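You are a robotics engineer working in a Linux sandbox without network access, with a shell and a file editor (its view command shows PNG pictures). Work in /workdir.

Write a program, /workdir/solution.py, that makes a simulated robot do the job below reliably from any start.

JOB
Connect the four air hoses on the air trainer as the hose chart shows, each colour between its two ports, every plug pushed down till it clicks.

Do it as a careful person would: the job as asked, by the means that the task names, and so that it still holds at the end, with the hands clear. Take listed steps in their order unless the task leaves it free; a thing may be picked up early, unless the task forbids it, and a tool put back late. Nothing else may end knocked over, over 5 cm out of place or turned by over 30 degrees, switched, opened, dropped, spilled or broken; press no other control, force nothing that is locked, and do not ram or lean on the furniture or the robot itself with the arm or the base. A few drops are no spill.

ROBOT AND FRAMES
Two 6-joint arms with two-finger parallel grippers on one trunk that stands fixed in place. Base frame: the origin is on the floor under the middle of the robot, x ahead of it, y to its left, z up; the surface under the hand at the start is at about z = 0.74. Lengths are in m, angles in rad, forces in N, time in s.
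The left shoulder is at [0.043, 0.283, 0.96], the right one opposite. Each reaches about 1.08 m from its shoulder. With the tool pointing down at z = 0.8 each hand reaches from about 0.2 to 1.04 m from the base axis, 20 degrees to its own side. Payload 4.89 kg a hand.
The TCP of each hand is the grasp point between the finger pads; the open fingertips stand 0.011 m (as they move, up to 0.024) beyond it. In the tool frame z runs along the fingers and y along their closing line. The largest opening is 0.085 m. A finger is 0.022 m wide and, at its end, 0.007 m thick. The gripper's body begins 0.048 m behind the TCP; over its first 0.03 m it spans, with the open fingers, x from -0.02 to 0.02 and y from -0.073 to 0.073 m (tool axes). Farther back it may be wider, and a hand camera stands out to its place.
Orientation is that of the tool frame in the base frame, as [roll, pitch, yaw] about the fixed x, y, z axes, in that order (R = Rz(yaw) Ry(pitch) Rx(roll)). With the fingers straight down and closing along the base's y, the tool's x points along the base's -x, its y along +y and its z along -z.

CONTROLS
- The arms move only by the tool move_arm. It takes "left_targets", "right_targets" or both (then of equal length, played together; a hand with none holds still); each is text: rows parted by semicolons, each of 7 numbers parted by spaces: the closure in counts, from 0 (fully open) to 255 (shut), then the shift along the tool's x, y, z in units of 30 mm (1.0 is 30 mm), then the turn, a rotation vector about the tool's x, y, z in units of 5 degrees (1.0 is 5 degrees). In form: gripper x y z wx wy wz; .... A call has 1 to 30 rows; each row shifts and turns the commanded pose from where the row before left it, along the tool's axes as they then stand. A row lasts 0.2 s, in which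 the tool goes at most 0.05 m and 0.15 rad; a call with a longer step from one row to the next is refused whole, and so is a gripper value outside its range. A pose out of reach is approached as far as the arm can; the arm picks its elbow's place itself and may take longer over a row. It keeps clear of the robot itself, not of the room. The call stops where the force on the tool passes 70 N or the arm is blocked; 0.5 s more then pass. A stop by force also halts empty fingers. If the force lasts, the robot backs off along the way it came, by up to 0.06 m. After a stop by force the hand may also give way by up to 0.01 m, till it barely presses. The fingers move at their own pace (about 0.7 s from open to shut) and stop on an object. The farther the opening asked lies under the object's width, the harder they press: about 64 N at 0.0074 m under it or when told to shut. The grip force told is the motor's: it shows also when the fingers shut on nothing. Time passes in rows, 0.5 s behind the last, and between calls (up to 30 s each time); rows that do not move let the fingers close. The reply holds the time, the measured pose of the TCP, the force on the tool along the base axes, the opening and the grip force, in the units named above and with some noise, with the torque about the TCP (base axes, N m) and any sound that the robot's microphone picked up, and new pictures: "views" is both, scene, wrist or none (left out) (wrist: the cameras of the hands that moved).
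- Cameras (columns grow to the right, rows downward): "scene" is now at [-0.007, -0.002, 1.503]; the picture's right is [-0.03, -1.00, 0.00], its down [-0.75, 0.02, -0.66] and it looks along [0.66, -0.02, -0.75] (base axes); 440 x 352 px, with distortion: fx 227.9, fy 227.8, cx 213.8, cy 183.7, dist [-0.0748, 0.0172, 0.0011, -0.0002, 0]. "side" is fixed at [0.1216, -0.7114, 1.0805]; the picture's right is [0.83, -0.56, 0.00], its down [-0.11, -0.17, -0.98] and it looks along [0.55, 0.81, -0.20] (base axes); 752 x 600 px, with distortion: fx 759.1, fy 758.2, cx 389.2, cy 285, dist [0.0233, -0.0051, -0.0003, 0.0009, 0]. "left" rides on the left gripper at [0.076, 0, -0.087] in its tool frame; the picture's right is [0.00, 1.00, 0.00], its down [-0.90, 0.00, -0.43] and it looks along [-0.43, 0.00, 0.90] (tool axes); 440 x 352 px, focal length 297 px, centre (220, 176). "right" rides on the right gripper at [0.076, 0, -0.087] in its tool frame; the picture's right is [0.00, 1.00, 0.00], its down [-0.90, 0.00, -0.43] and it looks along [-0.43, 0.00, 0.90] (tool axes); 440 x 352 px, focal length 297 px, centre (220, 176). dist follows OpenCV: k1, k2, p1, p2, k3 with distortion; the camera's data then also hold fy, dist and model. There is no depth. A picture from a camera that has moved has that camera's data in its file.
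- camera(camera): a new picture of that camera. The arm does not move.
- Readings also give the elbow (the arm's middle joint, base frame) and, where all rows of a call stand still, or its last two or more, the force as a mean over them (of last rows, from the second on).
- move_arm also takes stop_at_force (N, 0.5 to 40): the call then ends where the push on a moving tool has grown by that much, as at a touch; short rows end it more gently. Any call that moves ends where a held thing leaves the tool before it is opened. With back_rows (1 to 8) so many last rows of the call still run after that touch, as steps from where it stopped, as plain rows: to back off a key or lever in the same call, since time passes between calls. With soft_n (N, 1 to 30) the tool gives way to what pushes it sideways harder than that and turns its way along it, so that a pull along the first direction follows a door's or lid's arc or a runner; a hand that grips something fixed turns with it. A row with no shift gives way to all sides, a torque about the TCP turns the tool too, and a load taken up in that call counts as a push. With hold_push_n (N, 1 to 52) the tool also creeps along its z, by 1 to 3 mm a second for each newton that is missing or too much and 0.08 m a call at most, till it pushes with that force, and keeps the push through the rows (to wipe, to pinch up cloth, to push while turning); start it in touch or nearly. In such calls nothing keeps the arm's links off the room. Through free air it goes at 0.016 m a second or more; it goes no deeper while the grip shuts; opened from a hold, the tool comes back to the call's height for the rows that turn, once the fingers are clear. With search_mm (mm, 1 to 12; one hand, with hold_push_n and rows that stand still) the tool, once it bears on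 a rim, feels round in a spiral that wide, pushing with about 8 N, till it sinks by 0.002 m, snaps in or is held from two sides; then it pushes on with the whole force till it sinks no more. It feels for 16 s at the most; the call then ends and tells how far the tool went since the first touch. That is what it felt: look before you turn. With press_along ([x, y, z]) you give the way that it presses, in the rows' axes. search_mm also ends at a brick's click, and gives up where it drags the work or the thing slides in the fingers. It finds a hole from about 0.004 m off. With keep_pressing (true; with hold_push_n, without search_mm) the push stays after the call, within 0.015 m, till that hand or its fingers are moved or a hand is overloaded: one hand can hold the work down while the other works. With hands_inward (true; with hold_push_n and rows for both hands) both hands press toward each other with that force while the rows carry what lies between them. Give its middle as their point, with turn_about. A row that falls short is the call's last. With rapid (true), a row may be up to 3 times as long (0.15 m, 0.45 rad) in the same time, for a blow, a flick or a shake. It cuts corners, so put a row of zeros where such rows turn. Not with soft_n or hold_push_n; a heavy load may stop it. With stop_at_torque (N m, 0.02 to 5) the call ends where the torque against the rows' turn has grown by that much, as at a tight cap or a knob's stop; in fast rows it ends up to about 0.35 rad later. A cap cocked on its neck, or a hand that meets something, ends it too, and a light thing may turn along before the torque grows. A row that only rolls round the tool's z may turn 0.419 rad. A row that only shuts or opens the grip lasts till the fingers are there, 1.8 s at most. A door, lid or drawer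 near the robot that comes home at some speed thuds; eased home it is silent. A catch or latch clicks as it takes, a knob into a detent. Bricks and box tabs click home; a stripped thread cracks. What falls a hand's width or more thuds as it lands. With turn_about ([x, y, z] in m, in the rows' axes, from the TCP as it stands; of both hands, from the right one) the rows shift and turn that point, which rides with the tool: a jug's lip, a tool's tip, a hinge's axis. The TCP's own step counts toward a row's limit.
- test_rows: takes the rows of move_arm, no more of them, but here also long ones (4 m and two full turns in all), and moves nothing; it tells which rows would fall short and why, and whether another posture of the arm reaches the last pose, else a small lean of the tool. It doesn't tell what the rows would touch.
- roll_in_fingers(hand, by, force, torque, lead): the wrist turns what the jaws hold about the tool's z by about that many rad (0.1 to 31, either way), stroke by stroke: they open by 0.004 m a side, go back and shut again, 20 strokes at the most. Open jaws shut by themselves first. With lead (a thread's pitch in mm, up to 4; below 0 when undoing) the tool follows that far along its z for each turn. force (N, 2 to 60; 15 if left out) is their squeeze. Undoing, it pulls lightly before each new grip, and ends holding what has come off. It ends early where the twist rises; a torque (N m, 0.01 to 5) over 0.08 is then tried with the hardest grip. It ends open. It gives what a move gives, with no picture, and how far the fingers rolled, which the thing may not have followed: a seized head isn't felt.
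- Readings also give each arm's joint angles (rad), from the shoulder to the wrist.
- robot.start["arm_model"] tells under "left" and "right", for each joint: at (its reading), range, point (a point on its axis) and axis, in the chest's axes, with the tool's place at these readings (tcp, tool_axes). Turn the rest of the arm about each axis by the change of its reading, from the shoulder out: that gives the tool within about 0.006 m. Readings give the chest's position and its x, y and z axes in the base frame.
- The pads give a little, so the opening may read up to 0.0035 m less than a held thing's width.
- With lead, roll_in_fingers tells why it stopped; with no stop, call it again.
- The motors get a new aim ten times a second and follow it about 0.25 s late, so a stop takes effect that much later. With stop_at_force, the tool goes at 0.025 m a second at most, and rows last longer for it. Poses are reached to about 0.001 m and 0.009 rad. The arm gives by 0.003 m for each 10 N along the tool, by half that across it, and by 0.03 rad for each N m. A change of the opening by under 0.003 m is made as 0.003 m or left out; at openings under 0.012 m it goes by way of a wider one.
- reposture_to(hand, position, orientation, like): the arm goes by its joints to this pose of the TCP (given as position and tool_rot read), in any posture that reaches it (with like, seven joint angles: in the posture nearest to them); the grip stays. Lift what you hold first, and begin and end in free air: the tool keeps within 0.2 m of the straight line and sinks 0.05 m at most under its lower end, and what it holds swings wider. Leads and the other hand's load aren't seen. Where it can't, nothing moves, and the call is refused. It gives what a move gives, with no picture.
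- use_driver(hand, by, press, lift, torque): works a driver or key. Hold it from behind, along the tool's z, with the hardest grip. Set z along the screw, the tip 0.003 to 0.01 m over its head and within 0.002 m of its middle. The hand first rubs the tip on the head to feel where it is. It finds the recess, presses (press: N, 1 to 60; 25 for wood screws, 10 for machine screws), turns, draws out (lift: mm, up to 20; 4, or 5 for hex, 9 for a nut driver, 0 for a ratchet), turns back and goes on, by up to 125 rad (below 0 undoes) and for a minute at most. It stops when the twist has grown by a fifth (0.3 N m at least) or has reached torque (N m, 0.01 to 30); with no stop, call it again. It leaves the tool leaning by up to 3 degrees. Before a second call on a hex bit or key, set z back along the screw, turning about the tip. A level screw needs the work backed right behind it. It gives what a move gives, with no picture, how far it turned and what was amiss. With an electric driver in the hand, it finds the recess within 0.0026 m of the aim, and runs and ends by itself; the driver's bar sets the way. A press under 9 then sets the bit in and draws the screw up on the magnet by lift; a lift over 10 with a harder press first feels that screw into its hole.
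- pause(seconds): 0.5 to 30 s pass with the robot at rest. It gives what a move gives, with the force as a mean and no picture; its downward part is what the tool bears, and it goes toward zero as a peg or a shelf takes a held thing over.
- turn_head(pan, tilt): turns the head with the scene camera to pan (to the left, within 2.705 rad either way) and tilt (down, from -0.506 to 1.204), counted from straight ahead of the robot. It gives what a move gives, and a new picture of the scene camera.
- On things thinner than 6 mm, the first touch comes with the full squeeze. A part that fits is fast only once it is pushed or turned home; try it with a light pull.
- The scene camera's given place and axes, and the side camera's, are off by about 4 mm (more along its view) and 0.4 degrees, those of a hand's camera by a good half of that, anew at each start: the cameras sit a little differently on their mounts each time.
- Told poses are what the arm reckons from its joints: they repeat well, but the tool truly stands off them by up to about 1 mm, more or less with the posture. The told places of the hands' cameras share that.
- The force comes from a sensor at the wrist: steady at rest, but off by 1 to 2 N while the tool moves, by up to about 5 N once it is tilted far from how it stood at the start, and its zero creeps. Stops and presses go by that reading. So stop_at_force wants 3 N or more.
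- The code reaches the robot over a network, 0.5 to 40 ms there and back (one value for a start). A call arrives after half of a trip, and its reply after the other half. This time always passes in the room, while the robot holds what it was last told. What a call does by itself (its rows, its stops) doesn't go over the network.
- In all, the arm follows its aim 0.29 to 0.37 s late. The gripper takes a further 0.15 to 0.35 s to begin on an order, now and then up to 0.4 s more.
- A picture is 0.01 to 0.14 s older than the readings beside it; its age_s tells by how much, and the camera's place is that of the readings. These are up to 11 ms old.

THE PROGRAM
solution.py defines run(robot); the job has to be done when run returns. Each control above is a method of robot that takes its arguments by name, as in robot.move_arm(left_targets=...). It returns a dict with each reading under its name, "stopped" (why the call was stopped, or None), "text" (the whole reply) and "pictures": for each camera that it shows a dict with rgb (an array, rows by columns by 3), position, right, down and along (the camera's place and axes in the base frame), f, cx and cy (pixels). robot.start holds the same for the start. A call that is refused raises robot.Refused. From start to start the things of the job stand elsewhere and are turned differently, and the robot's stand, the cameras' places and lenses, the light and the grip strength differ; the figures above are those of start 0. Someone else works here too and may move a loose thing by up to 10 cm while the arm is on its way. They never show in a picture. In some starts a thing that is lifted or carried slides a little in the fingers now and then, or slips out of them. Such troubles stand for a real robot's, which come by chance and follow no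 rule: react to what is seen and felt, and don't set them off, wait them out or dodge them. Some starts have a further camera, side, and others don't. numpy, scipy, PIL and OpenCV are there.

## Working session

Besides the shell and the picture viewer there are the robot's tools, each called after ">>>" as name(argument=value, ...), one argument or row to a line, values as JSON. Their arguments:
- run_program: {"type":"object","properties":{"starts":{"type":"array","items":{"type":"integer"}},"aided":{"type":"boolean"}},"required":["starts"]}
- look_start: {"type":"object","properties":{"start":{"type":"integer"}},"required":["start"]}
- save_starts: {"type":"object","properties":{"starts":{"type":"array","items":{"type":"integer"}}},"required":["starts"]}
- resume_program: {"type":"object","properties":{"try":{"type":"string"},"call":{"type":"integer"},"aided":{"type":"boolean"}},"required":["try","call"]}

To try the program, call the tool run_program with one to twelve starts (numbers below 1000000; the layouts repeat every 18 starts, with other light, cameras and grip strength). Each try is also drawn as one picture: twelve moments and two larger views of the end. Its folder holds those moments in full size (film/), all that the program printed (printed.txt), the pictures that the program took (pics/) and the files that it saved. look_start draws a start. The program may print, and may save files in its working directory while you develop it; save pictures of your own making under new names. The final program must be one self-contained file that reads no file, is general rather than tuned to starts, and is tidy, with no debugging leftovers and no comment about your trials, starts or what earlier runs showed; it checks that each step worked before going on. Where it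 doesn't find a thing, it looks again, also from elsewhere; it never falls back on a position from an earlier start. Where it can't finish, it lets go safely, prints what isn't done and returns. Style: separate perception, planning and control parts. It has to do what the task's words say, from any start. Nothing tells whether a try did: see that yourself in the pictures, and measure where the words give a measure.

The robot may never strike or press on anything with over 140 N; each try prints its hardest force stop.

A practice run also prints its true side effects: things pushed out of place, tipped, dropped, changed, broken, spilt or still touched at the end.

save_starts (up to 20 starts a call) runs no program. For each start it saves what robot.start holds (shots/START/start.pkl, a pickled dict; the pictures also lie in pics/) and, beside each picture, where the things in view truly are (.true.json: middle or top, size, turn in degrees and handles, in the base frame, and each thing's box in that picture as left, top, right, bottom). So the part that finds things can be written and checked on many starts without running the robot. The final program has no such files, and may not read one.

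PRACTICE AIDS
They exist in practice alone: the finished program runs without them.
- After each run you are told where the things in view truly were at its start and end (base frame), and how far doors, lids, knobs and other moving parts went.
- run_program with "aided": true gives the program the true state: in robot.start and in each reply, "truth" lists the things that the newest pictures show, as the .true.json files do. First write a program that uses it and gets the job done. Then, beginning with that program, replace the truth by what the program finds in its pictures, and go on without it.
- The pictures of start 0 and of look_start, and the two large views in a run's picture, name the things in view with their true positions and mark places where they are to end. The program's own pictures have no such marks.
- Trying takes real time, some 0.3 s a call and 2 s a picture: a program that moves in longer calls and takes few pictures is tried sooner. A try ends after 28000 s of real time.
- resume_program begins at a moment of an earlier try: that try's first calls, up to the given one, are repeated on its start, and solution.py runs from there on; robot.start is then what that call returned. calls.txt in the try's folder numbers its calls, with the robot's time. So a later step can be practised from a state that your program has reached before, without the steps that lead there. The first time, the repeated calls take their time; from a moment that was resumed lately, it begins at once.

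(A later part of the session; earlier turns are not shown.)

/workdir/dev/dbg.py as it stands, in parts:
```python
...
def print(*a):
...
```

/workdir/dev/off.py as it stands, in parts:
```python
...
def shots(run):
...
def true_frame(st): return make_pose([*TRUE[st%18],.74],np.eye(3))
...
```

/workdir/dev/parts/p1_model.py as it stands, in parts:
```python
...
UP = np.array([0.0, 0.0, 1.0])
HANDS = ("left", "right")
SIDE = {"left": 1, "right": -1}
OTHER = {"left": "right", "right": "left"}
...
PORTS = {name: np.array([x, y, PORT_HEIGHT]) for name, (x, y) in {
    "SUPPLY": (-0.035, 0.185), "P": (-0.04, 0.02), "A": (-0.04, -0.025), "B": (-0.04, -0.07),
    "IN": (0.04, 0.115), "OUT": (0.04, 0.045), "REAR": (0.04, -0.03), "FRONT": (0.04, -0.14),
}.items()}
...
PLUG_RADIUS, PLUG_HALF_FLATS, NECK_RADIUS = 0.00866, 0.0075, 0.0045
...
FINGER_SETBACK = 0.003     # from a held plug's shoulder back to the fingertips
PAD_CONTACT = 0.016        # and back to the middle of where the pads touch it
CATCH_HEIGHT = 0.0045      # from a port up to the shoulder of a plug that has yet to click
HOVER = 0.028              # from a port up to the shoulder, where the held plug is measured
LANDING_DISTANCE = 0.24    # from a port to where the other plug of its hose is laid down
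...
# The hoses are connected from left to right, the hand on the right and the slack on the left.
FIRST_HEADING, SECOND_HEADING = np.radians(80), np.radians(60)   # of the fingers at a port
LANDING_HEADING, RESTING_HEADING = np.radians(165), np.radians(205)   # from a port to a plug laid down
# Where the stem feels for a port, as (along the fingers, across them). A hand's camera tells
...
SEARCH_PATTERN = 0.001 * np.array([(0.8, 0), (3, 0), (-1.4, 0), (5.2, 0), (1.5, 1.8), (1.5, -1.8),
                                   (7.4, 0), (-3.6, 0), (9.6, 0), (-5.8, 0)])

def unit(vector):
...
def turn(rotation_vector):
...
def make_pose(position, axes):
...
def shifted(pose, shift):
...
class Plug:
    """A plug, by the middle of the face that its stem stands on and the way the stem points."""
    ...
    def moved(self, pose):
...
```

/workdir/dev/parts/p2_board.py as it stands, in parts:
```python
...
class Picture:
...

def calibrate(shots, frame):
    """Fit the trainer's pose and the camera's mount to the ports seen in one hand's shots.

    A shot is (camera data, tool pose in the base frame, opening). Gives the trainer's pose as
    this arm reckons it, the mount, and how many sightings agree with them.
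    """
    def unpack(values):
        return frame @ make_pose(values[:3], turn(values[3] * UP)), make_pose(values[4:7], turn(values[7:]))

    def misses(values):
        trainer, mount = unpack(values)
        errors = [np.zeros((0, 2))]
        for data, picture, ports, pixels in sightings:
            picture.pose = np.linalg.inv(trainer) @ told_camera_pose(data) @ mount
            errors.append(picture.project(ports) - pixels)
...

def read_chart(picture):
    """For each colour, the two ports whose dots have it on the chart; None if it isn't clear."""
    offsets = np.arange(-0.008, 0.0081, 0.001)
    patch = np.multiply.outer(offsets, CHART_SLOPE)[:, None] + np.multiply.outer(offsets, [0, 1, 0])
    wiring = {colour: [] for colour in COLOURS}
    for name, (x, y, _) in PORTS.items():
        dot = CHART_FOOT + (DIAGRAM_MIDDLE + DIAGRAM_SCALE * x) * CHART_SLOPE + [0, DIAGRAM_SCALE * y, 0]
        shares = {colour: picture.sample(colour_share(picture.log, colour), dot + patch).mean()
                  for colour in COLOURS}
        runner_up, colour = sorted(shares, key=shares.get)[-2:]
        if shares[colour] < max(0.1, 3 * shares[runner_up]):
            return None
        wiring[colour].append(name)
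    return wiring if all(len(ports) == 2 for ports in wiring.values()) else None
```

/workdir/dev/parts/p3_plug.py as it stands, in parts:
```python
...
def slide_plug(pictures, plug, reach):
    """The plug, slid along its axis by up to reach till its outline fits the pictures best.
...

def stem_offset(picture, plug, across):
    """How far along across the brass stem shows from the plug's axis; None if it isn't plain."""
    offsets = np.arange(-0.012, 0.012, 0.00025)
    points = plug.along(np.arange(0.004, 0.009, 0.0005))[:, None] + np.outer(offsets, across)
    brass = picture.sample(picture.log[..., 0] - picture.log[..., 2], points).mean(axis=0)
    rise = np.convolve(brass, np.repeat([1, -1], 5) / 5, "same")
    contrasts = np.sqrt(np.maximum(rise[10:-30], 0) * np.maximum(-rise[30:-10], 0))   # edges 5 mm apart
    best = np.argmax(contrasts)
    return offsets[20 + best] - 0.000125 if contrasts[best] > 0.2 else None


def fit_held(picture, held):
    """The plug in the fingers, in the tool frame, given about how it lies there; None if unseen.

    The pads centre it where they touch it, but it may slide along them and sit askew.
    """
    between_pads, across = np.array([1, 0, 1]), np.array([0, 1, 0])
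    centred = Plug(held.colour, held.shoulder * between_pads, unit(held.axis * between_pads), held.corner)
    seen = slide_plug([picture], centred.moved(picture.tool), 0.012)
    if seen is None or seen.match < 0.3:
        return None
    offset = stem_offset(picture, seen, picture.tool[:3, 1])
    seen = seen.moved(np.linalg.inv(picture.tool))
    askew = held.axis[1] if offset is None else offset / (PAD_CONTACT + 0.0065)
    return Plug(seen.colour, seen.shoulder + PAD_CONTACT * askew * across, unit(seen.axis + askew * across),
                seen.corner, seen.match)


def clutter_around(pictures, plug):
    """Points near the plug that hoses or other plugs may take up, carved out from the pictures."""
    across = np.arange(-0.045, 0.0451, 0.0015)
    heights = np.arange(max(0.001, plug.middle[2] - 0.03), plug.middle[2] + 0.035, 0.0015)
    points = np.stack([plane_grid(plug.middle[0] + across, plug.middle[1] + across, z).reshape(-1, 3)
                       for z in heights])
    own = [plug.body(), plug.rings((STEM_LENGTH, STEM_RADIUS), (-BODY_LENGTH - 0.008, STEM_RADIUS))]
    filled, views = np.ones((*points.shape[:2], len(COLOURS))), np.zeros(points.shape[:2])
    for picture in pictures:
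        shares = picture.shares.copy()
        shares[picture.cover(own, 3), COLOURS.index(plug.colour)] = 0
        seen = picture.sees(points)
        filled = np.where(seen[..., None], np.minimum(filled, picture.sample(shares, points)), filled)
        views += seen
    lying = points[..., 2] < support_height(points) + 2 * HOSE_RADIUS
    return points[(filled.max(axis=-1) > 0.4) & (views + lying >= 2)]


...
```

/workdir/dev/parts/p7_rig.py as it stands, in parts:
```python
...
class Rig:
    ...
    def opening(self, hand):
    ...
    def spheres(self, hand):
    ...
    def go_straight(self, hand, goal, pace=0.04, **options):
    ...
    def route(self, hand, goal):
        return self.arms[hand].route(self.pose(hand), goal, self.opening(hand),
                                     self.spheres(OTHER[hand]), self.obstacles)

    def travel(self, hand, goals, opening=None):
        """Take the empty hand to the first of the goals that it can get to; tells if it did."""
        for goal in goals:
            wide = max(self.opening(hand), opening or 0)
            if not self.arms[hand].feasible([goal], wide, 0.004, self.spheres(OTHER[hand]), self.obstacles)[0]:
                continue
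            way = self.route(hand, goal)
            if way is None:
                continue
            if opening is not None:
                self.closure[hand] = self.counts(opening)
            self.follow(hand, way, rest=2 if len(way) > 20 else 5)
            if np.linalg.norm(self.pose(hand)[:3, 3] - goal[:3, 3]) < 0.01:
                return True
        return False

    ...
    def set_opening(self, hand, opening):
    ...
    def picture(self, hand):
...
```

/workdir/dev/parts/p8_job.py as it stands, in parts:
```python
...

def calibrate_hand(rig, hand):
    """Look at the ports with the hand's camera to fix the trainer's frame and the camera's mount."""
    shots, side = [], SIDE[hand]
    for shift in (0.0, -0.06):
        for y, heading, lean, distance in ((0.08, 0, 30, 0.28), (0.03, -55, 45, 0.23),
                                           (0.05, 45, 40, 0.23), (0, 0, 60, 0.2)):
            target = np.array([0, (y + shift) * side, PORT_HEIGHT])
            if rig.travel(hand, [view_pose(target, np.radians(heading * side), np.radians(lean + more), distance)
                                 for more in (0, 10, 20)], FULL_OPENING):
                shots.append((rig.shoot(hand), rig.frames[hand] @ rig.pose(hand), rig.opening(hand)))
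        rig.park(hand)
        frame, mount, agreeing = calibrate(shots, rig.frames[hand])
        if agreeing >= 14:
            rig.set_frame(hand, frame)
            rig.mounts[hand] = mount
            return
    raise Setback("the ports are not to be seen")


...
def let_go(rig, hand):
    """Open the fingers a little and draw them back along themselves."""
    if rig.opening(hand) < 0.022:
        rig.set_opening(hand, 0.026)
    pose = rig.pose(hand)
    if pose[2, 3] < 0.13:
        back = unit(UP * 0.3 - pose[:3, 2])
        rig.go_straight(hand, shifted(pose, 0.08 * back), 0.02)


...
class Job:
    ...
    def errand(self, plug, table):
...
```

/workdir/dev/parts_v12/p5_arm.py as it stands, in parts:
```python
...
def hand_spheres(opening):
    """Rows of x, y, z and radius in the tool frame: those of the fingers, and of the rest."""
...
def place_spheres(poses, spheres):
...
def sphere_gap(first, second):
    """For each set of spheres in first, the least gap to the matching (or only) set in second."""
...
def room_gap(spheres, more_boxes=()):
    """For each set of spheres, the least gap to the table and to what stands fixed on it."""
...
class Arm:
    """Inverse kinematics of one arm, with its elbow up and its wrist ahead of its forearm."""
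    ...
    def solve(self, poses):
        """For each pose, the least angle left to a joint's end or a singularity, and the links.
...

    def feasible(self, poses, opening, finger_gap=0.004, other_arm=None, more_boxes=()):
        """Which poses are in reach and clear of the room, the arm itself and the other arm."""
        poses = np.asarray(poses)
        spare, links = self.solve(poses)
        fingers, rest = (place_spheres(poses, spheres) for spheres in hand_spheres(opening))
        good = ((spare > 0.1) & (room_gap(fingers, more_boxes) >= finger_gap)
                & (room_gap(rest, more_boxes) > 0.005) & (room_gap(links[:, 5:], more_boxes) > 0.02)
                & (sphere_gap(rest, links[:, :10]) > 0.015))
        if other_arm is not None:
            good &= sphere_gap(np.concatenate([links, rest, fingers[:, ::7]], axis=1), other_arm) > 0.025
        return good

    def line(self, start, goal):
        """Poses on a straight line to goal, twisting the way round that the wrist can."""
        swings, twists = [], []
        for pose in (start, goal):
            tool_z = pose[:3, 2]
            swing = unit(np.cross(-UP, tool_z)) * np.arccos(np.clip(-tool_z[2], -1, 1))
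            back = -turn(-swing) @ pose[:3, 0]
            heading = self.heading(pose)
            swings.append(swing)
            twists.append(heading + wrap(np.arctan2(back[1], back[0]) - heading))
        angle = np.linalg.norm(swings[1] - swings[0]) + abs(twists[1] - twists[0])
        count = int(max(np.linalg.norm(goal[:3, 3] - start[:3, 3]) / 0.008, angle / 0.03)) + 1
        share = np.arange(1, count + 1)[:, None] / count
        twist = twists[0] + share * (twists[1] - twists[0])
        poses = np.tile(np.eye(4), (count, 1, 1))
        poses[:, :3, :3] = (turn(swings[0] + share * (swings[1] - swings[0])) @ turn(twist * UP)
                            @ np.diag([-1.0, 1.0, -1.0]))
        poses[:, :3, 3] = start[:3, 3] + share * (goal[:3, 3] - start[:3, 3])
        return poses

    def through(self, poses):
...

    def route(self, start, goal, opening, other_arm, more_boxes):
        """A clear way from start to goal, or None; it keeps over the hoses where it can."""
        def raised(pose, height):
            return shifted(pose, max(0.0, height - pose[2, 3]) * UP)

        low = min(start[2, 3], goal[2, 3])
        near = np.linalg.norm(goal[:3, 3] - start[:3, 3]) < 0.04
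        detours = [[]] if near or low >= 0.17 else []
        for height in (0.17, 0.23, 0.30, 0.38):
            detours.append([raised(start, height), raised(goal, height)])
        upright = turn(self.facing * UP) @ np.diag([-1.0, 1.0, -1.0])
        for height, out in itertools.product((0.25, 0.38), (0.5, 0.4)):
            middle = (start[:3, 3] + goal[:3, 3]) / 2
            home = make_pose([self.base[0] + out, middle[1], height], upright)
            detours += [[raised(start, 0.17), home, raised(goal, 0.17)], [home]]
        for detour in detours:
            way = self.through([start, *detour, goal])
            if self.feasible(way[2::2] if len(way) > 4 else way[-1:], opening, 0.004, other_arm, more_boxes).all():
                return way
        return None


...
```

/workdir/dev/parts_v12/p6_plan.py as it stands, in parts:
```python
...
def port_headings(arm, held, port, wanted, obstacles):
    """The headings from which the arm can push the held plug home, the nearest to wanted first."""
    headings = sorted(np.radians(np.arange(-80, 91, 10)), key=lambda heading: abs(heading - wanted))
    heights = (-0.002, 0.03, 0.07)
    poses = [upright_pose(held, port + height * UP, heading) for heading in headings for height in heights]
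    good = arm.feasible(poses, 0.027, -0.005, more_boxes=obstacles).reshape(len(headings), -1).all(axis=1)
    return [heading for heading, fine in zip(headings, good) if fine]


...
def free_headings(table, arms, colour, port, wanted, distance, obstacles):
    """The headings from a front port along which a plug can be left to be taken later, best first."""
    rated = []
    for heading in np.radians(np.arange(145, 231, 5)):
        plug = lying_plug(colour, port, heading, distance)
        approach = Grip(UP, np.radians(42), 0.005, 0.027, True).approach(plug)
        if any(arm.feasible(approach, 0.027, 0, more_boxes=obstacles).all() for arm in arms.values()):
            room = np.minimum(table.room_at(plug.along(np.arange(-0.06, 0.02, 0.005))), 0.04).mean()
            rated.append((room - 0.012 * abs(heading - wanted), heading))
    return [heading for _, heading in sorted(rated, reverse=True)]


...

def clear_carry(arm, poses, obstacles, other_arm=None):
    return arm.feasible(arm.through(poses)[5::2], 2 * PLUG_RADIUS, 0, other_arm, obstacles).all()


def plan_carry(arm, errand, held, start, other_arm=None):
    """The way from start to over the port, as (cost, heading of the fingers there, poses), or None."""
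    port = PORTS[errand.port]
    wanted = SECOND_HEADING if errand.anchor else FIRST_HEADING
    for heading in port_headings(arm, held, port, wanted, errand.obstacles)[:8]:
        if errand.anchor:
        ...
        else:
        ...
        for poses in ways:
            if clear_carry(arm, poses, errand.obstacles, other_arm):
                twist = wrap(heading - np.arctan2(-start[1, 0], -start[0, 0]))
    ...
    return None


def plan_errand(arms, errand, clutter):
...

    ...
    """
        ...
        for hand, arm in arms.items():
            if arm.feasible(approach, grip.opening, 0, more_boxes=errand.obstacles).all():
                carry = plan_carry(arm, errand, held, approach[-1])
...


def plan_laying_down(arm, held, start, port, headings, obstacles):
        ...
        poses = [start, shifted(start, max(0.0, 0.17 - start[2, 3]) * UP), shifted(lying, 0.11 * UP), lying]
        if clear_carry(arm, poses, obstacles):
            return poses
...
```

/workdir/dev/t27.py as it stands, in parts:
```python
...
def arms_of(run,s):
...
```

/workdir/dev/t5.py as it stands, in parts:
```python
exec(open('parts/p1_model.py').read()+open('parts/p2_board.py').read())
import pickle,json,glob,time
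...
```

```bash
cd /workdir/dev; cp -r parts parts_v13x; python3 - <<'EOF'
import re
def sub(path, old, new, count=1):
    s=open(path).read()
    assert s.count(old)>=1, (path, old)
    open(path,'w').write(s.replace(old,new,count))

# centred fit_held again
s=open('parts/p3_plug.py').read()
a=s.index('def stem_offset'); b=s.index('def clutter_around')
s=s[:a]+'''def fit_held(picture, held):
    """The plug in the fingers, in the tool frame, given about how it lies there; None if unseen."""
    between_pads = np.array([1, 0, 1])
    centred = Plug(held.colour, held.shoulder * between_pads, unit(held.axis * between_pads), held.corner)
    seen = slide_plug([picture], centred.moved(picture.tool), 0.012)
    return seen.moved(np.linalg.inv(picture.tool)) if seen and seen.match > 0.3 else None


'''+s[b:]
open('parts/p3_plug.py','w').write(s)
sub('parts/p1_model.py','PAD_CONTACT = 0.016        # and back to the middle of where the pads touch it\n','')
sub('parts/p1_model.py','''                                   (7.4, 0), (-3.6, 0), (9.6, 0), (-5.8, 0)])''','''                                   (7.4, 0), (-3.6, 0), (1.5, 3.8), (1.5, -3.8), (9.6, 0), (-5.8, 0)])''')
sub('parts/p1_model.py','''FIRST_HEADING, SECOND_HEADING = np.radians(80), np.radians(60)   # of the fingers at a port
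''','''FIRST_HEADING = np.radians(80)           # of the fingers, at the first port of a hose
SECOND_HEADINGS = np.radians([60, 90])   # their range at its second port
''')

# calibration from several first guesses
s=open('parts/p2_board.py').read()
a=s.index('def calibrate'); b=s.index('def read_chart')
s=s[:a]+'''def fit_ports(shots, frame):
    """Fit the trainer's pose and the camera's mount to the ports seen in one hand's shots.

    A shot is (camera data, tool pose in the base frame, opening). Gives the trainer's pose as
    this arm reckons it, the mount, and how many sightings agree with them.
    """
'''+s[s.index('    def unpack(values):'):b]+'''def calibrate(shots, frame):
    """The best of the fits that begin at the rough frame and a little off it."""
    shifts = 0.025 * np.array([(0, 0, 0), (1, 0, 0), (-1, 0, 0), (0, 1, 0), (0, -1, 0)])
    return max((fit_ports(shots, shifted(frame, shift)) for shift in shifts), key=lambda fit: fit[2])


'''+s[b:]
open('parts/p2_board.py','w').write(s)

# margins / passable
s=open('parts/p5_arm.py').read()
a=s.index('    def feasible'); b=s.index('    def line')
s=s[:a]+'''    def margins(self, poses, opening, boxes, finger_gap, other_arm):
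        """For each pose, what is to spare in reach and toward the room, the arm and the other arm."""
        poses = np.asarray(poses)
        spare, links = self.solve(poses)
        fingers, rest = (place_spheres(poses, spheres) for spheres in hand_spheres(opening))
        margins = [0.1 * (spare - 0.1), room_gap(fingers, boxes) - finger_gap, room_gap(rest, boxes) - 0.005,
                   room_gap(links[:, 5:], boxes) - 0.02, sphere_gap(rest, links[:, :10]) - 0.015]
        if other_arm is not None:
            whole = np.concatenate([links, rest, fingers[:, ::7]], axis=1)
            margins.append(sphere_gap(whole, other_arm) - 0.025)
        return np.column_stack(margins)

    def feasible(self, poses, opening, boxes, finger_gap=0.0, other_arm=None):
        """Which poses are in reach and clear."""
        return (self.margins(poses, opening, boxes, finger_gap, other_arm) >= 0).all(axis=1)

    def passable(self, poses, opening, boxes, finger_gap=0.0, other_arm=None):
        """Whether the way through these poses is clear, or leads away from what its start is too near."""
        way = self.through(poses)
        margins = self.margins([poses[0], *way[1::2], way[-1]], opening, boxes, finger_gap, other_arm)
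        leaving = np.logical_and.accumulate(margins < 0.003) & (margins > margins[0] - 0.005)
        return ((margins >= 0) | leaving).all()

'''+s[b:]
s=s.replace('''    def route(self, start, goal, opening, other_arm, more_boxes):''','''    def route(self, start, goal, opening, boxes, other_arm):''')
s=s.replace('''            way = self.through([start, *detour, goal])
            if self.feasible(way[2::2] if len(way) > 4 else way[-1:], opening, 0.004, other_arm, more_boxes).all():
                return way
''','''            if self.passable([start, *detour, goal], opening, boxes, TRAVEL_GAP, other_arm):
                return self.through([start, *detour, goal])
''')
open('parts/p5_arm.py','w').write(s)
sub('parts/p1_model.py','HOVER = 0.028 ','TRAVEL_GAP = 0.004         # that the empty fingers keep from the room on their way\nHOVER = 0.028 ')

sub('parts/p6_plan.py','np.arange(-80, 91, 10)','np.arange(-80, 101, 10)')
sub('parts/p6_plan.py','arm.feasible(poses, 0.027, -0.005, more_boxes=obstacles)','arm.feasible(poses, 0.027, obstacles, -0.005)')
sub('parts/p6_plan.py','arm.feasible(approach, 0.027, 0, more_boxes=obstacles)','arm.feasible(approach, 0.027, obstacles)')
sub('parts/p6_plan.py','''def clear_carry(arm, poses, obstacles, other_arm=None):
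    return arm.feasible(arm.through(poses)[5::2], 2 * PLUG_RADIUS, 0, other_arm, obstacles).all()
''','''def wanted_heading(errand):
    """The heading of the fingers at the port that keeps the hose's loop clear of the plug."""
    if errand.anchor is None:
        return FIRST_HEADING
    x, y, _ = PORTS[errand.anchor] - PORTS[errand.port]
    return np.clip(np.arctan2(y, x) % (2 * np.pi) - np.radians(105), *SECOND_HEADINGS)
''')
sub('parts/p6_plan.py','''    port = PORTS[errand.port]
    wanted = SECOND_HEADING if errand.anchor else FIRST_HEADING
''','''    port, wanted = PORTS[errand.port], wanted_heading(errand)
''')
sub('parts/p6_plan.py','if clear_carry(arm, poses, errand.obstacles, other_arm):','if arm.passable(poses, 2 * PLUG_RADIUS, errand.obstacles, other_arm=other_arm):')
sub('parts/p6_plan.py','arm.feasible(approach, grip.opening, 0, more_boxes=errand.obstacles)','arm.feasible(approach, grip.opening, errand.obstacles)')
sub('parts/p6_plan.py','if clear_carry(arm, poses, obstacles):','if arm.passable(poses, 2 * PLUG_RADIUS, obstacles):')

sub('parts/p7_rig.py','''        return self.arms[hand].route(self.pose(hand), goal, self.opening(hand),
                                     self.spheres(OTHER[hand]), self.obstacles)''','''        return self.arms[hand].route(self.pose(hand), goal, self.opening(hand), self.obstacles,
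                                     self.spheres(OTHER[hand]))''')
sub('parts/p7_rig.py','feasible([goal], wide, 0.004, self.spheres(OTHER[hand]), self.obstacles)[0]','feasible([goal], wide, self.obstacles, TRAVEL_GAP, self.spheres(OTHER[hand]))[0]')
sub('parts/p8_job.py','''    """Open the fingers a little and draw them back along themselves."""
    if rig.opening(hand) < 0.022:
        rig.set_opening(hand, 0.026)
    pose = rig.pose(hand)
    if pose[2, 3] < 0.13:
        back = unit(UP * 0.3 - pose[:3, 2])
        rig.go_straight(hand, shifted(pose, 0.08 * back), 0.02)
''','''    """Open the fingers a little and draw them back along themselves, or else straight up."""
    if rig.opening(hand) < 0.022:
        rig.set_opening(hand, 0.026)
    pose = rig.pose(hand)
    if pose[2, 3] < 0.13:
        goal = shifted(pose, 0.08 * unit(0.3 * UP - pose[:3, 2]))
        clear = rig.arms[hand].passable([pose, goal], rig.opening(hand), [])
        rig.go_straight(hand, goal if clear else shifted(pose, 0.08 * UP), 0.02)
''')
EOF
grep -n "feasible\|clear_carry\|more_boxes" parts/*.py; sh b.sh; cat t27.py; ls /workdir/runs | tail -30
```

```text
parts/p5_arm.py:34:def room_gap(spheres, more_boxes=()):
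parts/p5_arm.py:37:    boxes = (*TRAINER.values(), *KEEP_OUT, *more_boxes)
parts/p5_arm.py:121:    def feasible(self, poses, opening, boxes, finger_gap=0.0, other_arm=None):
parts/p6_plan.py:95:    good = arm.feasible(poses, 0.027, obstacles, -0.005).reshape(len(headings), -1).all(axis=1)
parts/p6_plan.py:111:        if any(arm.feasible(approach, 0.027, obstacles).all() for arm in arms.values()):
parts/p6_plan.py:168:            if arm.feasible(approach, grip.opening, errand.obstacles).all():
parts/p7_rig.py:94:            if not self.arms[hand].feasible([goal], wide, self.obstacles, TRAVEL_GAP, self.spheres(OTHER[hand]))[0]:
from off import *
def arms_of(run,s):
    st=int(run.split('start')[1]); start=pickle.load(open(f'/workdir/shots/{st%18}/start.pkl','rb'))
    chest=make_pose(start["chest position"], np.transpose(start["chest axes"]))
    return {h:Arm(start['arm_model'][h],np.linalg.inv(s['frames'][h])@chest) for h in HANDS}
def why(arm,poses,opening,other):
    poses=np.asarray(poses); spare,links=arm.solve(poses)
    fingers,rest=(place_spheres(poses,sp) for sp in hand_spheres(opening))
    return np.column_stack([spare,room_gap(fingers),room_gap(rest),room_gap(links[:,5:]),sphere_gap(rest,links[:,:10]),sphere_gap(np.concatenate([links,rest,fingers[:,::7]],axis=1),other)])
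if __name__=='__main__':
  run=sys.argv[1]; S=shots(run)
  for i in map(int,sys.argv[2:]):
    s=S[i]; A=arms_of(run,s); P={h:np.linalg.inv(s['frames'][h])@s['tools'][h] for h in HANDS}
    for h in HANDS:
        o=A[OTHER[h]].spheres(P[OTHER[h]],s['openings'][OTHER[h]])
        print(i,h,P[h][:3,3],P[h][:3,2],'spare fingers rest links self other',why(A[h],[P[h],shifted(P[h],0.05*UP),shifted(P[h],0.1*UP)],s['openings'][h],o).round(3).tolist())
008_start0
008_start4
009_start0
010_start0
010_start11
010_start4
011_start1
011_start16
011_start2
011_start3
011_start7
011_start9
012_start12
012_start13
012_start15
012_start16
012_start17
012_start8
013_start101
013_start103
013_start105
013_start107
013_start109
013_start111
013_start113
013_start114
013_start122
013_start13
013_start17
013_start8
```

```bash
cd /workdir/dev; cat > t31.py <<'EOF'
from off import *
for run in sys.argv[1:]:
    S=shots(run); st=int(run.split('start')[1])
    for h in HANDS:
        C=[s for s in S if 'calibrate_hand' in s['tag'] and s['camera']==h][:4]
        if not C: continue
        sh=[(s['data'],s['tools'][h],s['openings'][h]) for s in C]
        t=time.time()
        shifts = 0.025 * np.array([(0, 0, 0), (1, 0, 0), (-1, 0, 0), (0, 1, 0), (0, -1, 0)])
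        R=[fit_ports(sh,shifted(C[0]['frame'],d)) for d in shifts]
        b=max(R,key=lambda r:r[2])
        print(run,h,'rough',(C[0]['frame'][:2,3]-true_frame(st)[:2,3]).round(3),[r[2] for r in R],((b[0][:3,3]-true_frame(st)[:3,3])*1000).round(1),round(time.time()-t,1))
EOF
python3 t31.py 013_start103 013_start101 013_start105 013_start13 013_start114 013_start8
cat > t32.py <<'EOF'
from off import *
from t27 import arms_of
run='013_start13'; S=shots(run); s=S[-1]
A=arms_of(run,s); P={h:np.linalg.inv(s['frames'][h])@s['tools'][h] for h in HANDS}
for h in HANDS:
    o=A[OTHER[h]].spheres(P[OTHER[h]],s['openings'][OTHER[h]]); arm=A[h]
    print(h,P[h][:3,3],arm.margins([P[h]],s['openings'][h],[],0.004,o))
    upright = turn(arm.facing * UP) @ np.diag([-1.0, 1.0, -1.0])
    goal=make_pose(arm.base + upright @ [-0.36, SIDE[h] * .06, -.15], upright)
    w=arm.route(P[h],goal,s['openings'][h],[],o); print(None if w is None else len(w))
EOF
python3 t32.py
```

```text
013_start103 left rough [ 0.022 -0.012] [0, 0, 25, 0, 0] [ 0.4  0.3 -0.4] 0.8
013_start101 left rough [-0.008  0.002] [25, 25, 0, 7, 25] [ 0.9 -0.9 -0.7] 1.0
013_start101 right rough [-0.008  0.002] [24, 24, 0, 8, 2] [-0.2  0.2  0.1] 1.0
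013_start105 left rough [-0.006 -0.014] [26, 26, 0, 26, 7] [-0.7 -1.  -0.4] 0.9
013_start105 right rough [-0.006 -0.014] [23, 23, 0, 23, 8] [-0.2 -0.1 -0.5] 0.8
013_start13 left rough [0.002 0.   ] [25, 0, 0, 7, 6] [-0.5  0.3 -0.2] 0.7
013_start13 right rough [0.002 0.   ] [25, 0, 25, 7, 8] [ 0.1 -0.7 -0.3] 0.8
013_start114 left rough [ 0.006 -0.002] [25, 0, 25, 7, 0] [-0.9 -1.8 -1. ] 0.8
013_start114 right rough [ 0.006 -0.002] [25, 0, 25, 3, 8] [-0.1  0.8 -1.7] 0.8
013_start8 left rough [ 0.014 -0.004] [25, 0, 25, 25, 6] [ 0.7  1.2 -1.3] 0.8
013_start8 right rough [ 0.014 -0.004] [25, 0, 25, 25, 8] [-0.8 -0.7 -2.2] 0.8
left [-0.1437  0.2883  0.088 ] [[ 0.0885  0.0596  0.0607 -0.0171  0.1481  0.2797]]
None
right [-0.078  -0.1211  0.2317] [[0.0935 0.1766 0.2075 0.2952 0.1521 0.2797]]
46
```

```bash
cd /workdir/dev; cat >> t32.py <<'EOF'
h='left'; arm=A[h]; o=A['right'].spheres(P['right'],.085)
print(P[h])
ps=[shifted(P[h],z*UP) for z in np.arange(0,0.3,0.02)]
print(arm.margins(ps,s['openings'][h],[],0.004,o))
sp,L=arm.solve(np.array(ps[:1])); print(L[0].round(3))
EOF
python3 t32.py; grep -n "plan_errand\|take \|>>" /workdir/runs/013_start13/log.txt | head -12
```

```text
left [-0.1437  0.2883  0.088 ] [[ 0.0885  0.0596  0.0607 -0.0171  0.1481  0.2797]]
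None
right [-0.078  -0.1211  0.2317] [[0.0935 0.1766 0.2075 0.2952 0.1521 0.2797]]
46
[[-0.6378 -0.311  -0.7046 -0.1437]
 [-0.1943  0.9502 -0.2435  0.2883]
 [ 0.7453 -0.0184 -0.6665  0.088 ]
 [ 0.      0.      0.      1.    ]]
[[ 0.0885  0.0596  0.0607 -0.0171  0.1481  0.2797]
 [ 0.0885  0.0796  0.0629 -0.0171  0.1467  0.2713]
 [ 0.0885  0.0996  0.0694 -0.0138  0.1452  0.2639]
 [ 0.0885  0.119   0.0793 -0.0067  0.1436  0.2576]
 [ 0.0885  0.1235  0.0884  0.0052  0.1419  0.2524]
 [ 0.0885  0.1308  0.0884  0.02    0.1402  0.2484]
 [ 0.0885  0.1405  0.0901  0.0366  0.1384  0.2457]
 [ 0.0885  0.1508  0.0947  0.053   0.1365  0.2443]
 [ 0.0881  0.1613  0.1019  0.0687  0.1345  0.2442]
 [ 0.0847  0.1734  0.1113  0.0826  0.1325  0.2454]
 [ 0.0809  0.1869  0.1173  0.0969  0.1303  0.2479]
 [ 0.0768  0.2014  0.1249  0.1122  0.1281  0.2516]
 [ 0.0723  0.2167  0.1347  0.1285  0.1258  0.2566]
 [ 0.0674  0.224   0.1464  0.1453  0.1234  0.2627]
 [ 0.0621  0.2308  0.1595  0.1627  0.1209  0.2699]]
[[-0.656  0.385  0.22   0.065]
 [-0.584  0.381  0.299  0.065]
 [-0.513  0.377  0.378  0.065]
 [-0.442  0.373  0.456  0.065]
 [-0.37   0.369  0.535  0.065]
 [-0.363  0.503  0.535  0.05 ]
 [-0.297  0.5    0.492  0.05 ]
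 [-0.232  0.496  0.45   0.05 ]
 [-0.166  0.492  0.407  0.05 ]
 [-0.101  0.489  0.364  0.05 ]
 [-0.035  0.485  0.321  0.05 ]
 [-0.034  0.505  0.321  0.05 ]
 [-0.037  0.454  0.321  0.05 ]
 [-0.04   0.402  0.321  0.05 ]
 [-0.042  0.351  0.321  0.05 ]
 [-0.053  0.352  0.332  0.05 ]
 [-0.013  0.349  0.291  0.05 ]
 [ 0.027  0.347  0.249  0.05 ]
 [ 0.037  0.351  0.259  0.048]
 [ 0.008  0.341  0.231  0.048]
 [-0.022  0.33   0.203  0.048]]
3:  58.5 #12 plan_errand [<blue S[-199.9 -204.5    8. ] a[-0.07 -1.   -0.  ] m0.93> to SUPPLY land[165. 160.]] -> [right 0.2 <grip out[-0.05 -0.    1.  ] lean42 d6.0 o27 c0.0>]
4:  58.5 #12 plan_errand [<blue S[-181.   116.7    7.8] a[0.12 0.99 0.  ] m0.90> to SUPPLY land[165. 160.]] -> [left 1.9 <grip out[-0.05  0.    1.  ] lean42 d6.0 o27 c0.0>]
6:  70.7 #14 plan_errand [<blue S[-199.1 -204.2    7.3] a[-0.05 -1.   -0.  ] m0.93> to SUPPLY land[165. 160.]] -> [right 0.8 <grip out[-0.05 -0.    1.  ] lean42 d4.5 o27 c0.7>]
8:  80.6 #16 take right <blue S[-199.1 -204.2    7.3] a[-0.05 -1.   -0.  ] m0.93> <grip out[-0.05 -0.    1.  ] lean42 d4.5 o27 c0.7> -> <blue S[ 3.1 -0.  34.5] a[ 0.67 -0.    0.74] m0.86>
22: 150.5 #19 plan_errand [<blue S[-215.7  263.3    8.1] a[-0.96 -0.29 -0.  ] m0.89> to IN land[]] -> [left 0.6 <grip out[-0.01  0.01  1.  ] lean42 d6.0 o27 c0.0>]
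23: 150.5 #19 plan_errand [<blue S[-35. 185.  40.] a[-0. -0. -1.] m0.00> to SUPPLY land[145. 165.]] -> [left 1.0 <grip out[-1.  0.  0.] lean42 d6.0 o27 c0.0>]
25: 160.0 #21 plan_errand [<blue S[-216.9  263.5    7.2] a[-0.95 -0.31 -0.  ] m0.90> to IN land[]] -> [left 0.6 <grip out[-0.01  0.01  1.  ] lean42 d6.0 o27 c0.0>]
27: 171.5 #23 take left <blue S[-216.9  263.5    7.2] a[-0.95 -0.31 -0.  ] m0.90> <grip out[-0.01  0.01  1.  ] lean42 d6.0 o27 c0.0> -> <blue S[ 5.  0. 33.] a[0.67 0.   0.74] m0.86>
28: 175.6 #23 >> Looking again: no way to carry the blue plug to port IN.
29: 188.1 #26 plan_errand [<blue S[-35. 185.  40.] a[-0. -0. -1.] m0.00> to SUPPLY land[165. 160.]] -> [left 1.0 <grip out[-1.  0.  0.] lean42 d6.0 o27 c0.0>]
31: 188.1 #26 >> Looking again: the blue plug is not where it was.
32: 204.9 #29 plan_errand [<blue S[-35. 185.  40.] a[-0. -0. -1.] m0.00> to SUPPLY land[165. 160.]] -> [left 1.0 <grip out[-1.  0.  0.] lean42 d6.0 o27 c0.0>]
```

>>> look_start(
  start=13,
)

```text
t: 0.0
left_position: [0.5381, 0.1573, 1.059]
left_tool_rot: [3.141, 0.0, 3.141]
left_force: [0.0, 0.0, 0.0]
left_moment: [0.0, 0.0, 0.0]
left_finger_gap: 0.0851
left_finger_force: 0.1
left_joint angles: [0.255, 0.106, 0.0, 1.674, 1.78, 1.571, 0.255]
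left_elbow: [0.102, 0.4019, 1.3832]
right_position: [0.5045, -0.3995, 1.0392]
right_tool_rot: [3.14, 0.0, -3.142]
right_force: [0.0, 0.0, 0.0]
right_moment: [0.0, 0.0, 0.0]
right_finger_gap: 0.0851
right_finger_force: 0.0
right_joint angles: [-0.262, -0.129, 0.0, 1.958, 1.829, 1.569, -0.26]
right_elbow: [0.0091, -0.3989, 1.381]
chest position: [-0.0001, 0.0001, 0.9601]
chest axes: [[1.0, 0.0, 0.0], [0.0, 1.0, 0.0], [0.0, 0.0, 1.0]]
head pan, tilt: [-0.124, 0.885]
pictures: runs/014_start13/pics/000_scene.png, runs/014_start13/pics/000_right.png, runs/014_start13/pics/000_left.png, runs/014_start13/pics/000_side.png
```

```bash
cd /workdir/dev; cat > t32.py <<'EOF'
from off import *
from t27 import arms_of
run='013_start13'; S=shots(run); s=S[-1]
A=arms_of(run,s); P={h:np.linalg.inv(s['frames'][h])@s['tools'][h] for h in HANDS}
h='left'; arm=A[h]; o=A['right'].spheres(P['right'],.085)
_p=Arm.passable
def passable(self,poses,opening,boxes,fg=0,oa=None):
    way=self.through(poses); m=self.margins([poses[0], *way[1::2], way[-1]],opening,boxes,fg,oa)
    print(len(poses),m.min(0),m.argmin(0),len(m)); return _p(self,poses,opening,boxes,fg,oa)
Arm.passable=passable
upright = turn(arm.facing * UP) @ np.diag([-1.0, 1.0, -1.0])
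goal=make_pose(arm.base + upright @ [-0.36, SIDE[h] * .06, -.15], upright)
print(goal[:3,3],arm.margins([goal],.026,[],0.004,o))
w=arm.route(P[h],goal,s['openings'][h],[],o); print(None if w is None else len(w))
EOF
python3 t32.py
```

```text
[-0.2882  0.5795  0.3703] [[ 0.0813 -0.0074  0.0226  0.1244  0.1232  0.3668]]
4 [ 0.0813 -0.0208 -0.0103 -0.0171  0.1227  0.2537] [30 28 25  0 28  5] 32
4 [ 0.0813 -0.0177 -0.0019 -0.0171  0.1221  0.2443] [32 30 27  0 29  9] 34
4 [ 0.0801 -0.0134  0.0098 -0.0171  0.1208  0.2441] [13 33 31  0 31 10] 37
4 [ 0.061  -0.0074  0.0226 -0.0171  0.1175  0.2442] [18 40 40  0 35 10] 42
5 [ 0.0792 -0.0235 -0.0154 -0.0171  0.1232  0.2537] [35 38 35  0 40  5] 42
3 [ 0.0792 -0.0195 -0.0135 -0.0281  0.1232  0.2797] [29 33 30  3 35  0] 36
5 [ 0.0626 -0.0219 -0.013  -0.0171  0.1232  0.2537] [25 36 32  0 38  5] 40
3 [ 0.063  -0.0203 -0.0155 -0.0282  0.1232  0.2797] [20 30 28  3 32  0] 34
5 [ 0.0813 -0.0074  0.0226 -0.0171  0.1232  0.2537] [38 38 38  0 38  5] 40
3 [ 0.0813 -0.0074  0.0226 -0.0233  0.1232  0.278 ] [34 34 34  2 34  2] 35
5 [ 0.0813 -0.0074  0.0226 -0.0171  0.1232  0.2537] [35 35 35  0 35  5] 37
3 [ 0.0813 -0.0074  0.0226 -0.0232  0.1232  0.2781] [31 31 31  2 31  2] 33
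None
```

```bash
cd /workdir/dev; sed -i 's/-.15\], upright/-.22], upright/' t32.py; python3 t32.py
```

```text
[-0.2882  0.5795  0.4403] [[0.1    0.0626 0.0926 0.1944 0.113  0.3681]]
4 [ 0.0885  0.0168  0.0283 -0.0171  0.1129  0.2537] [ 0 27 23  0 31  5] 34
65
```

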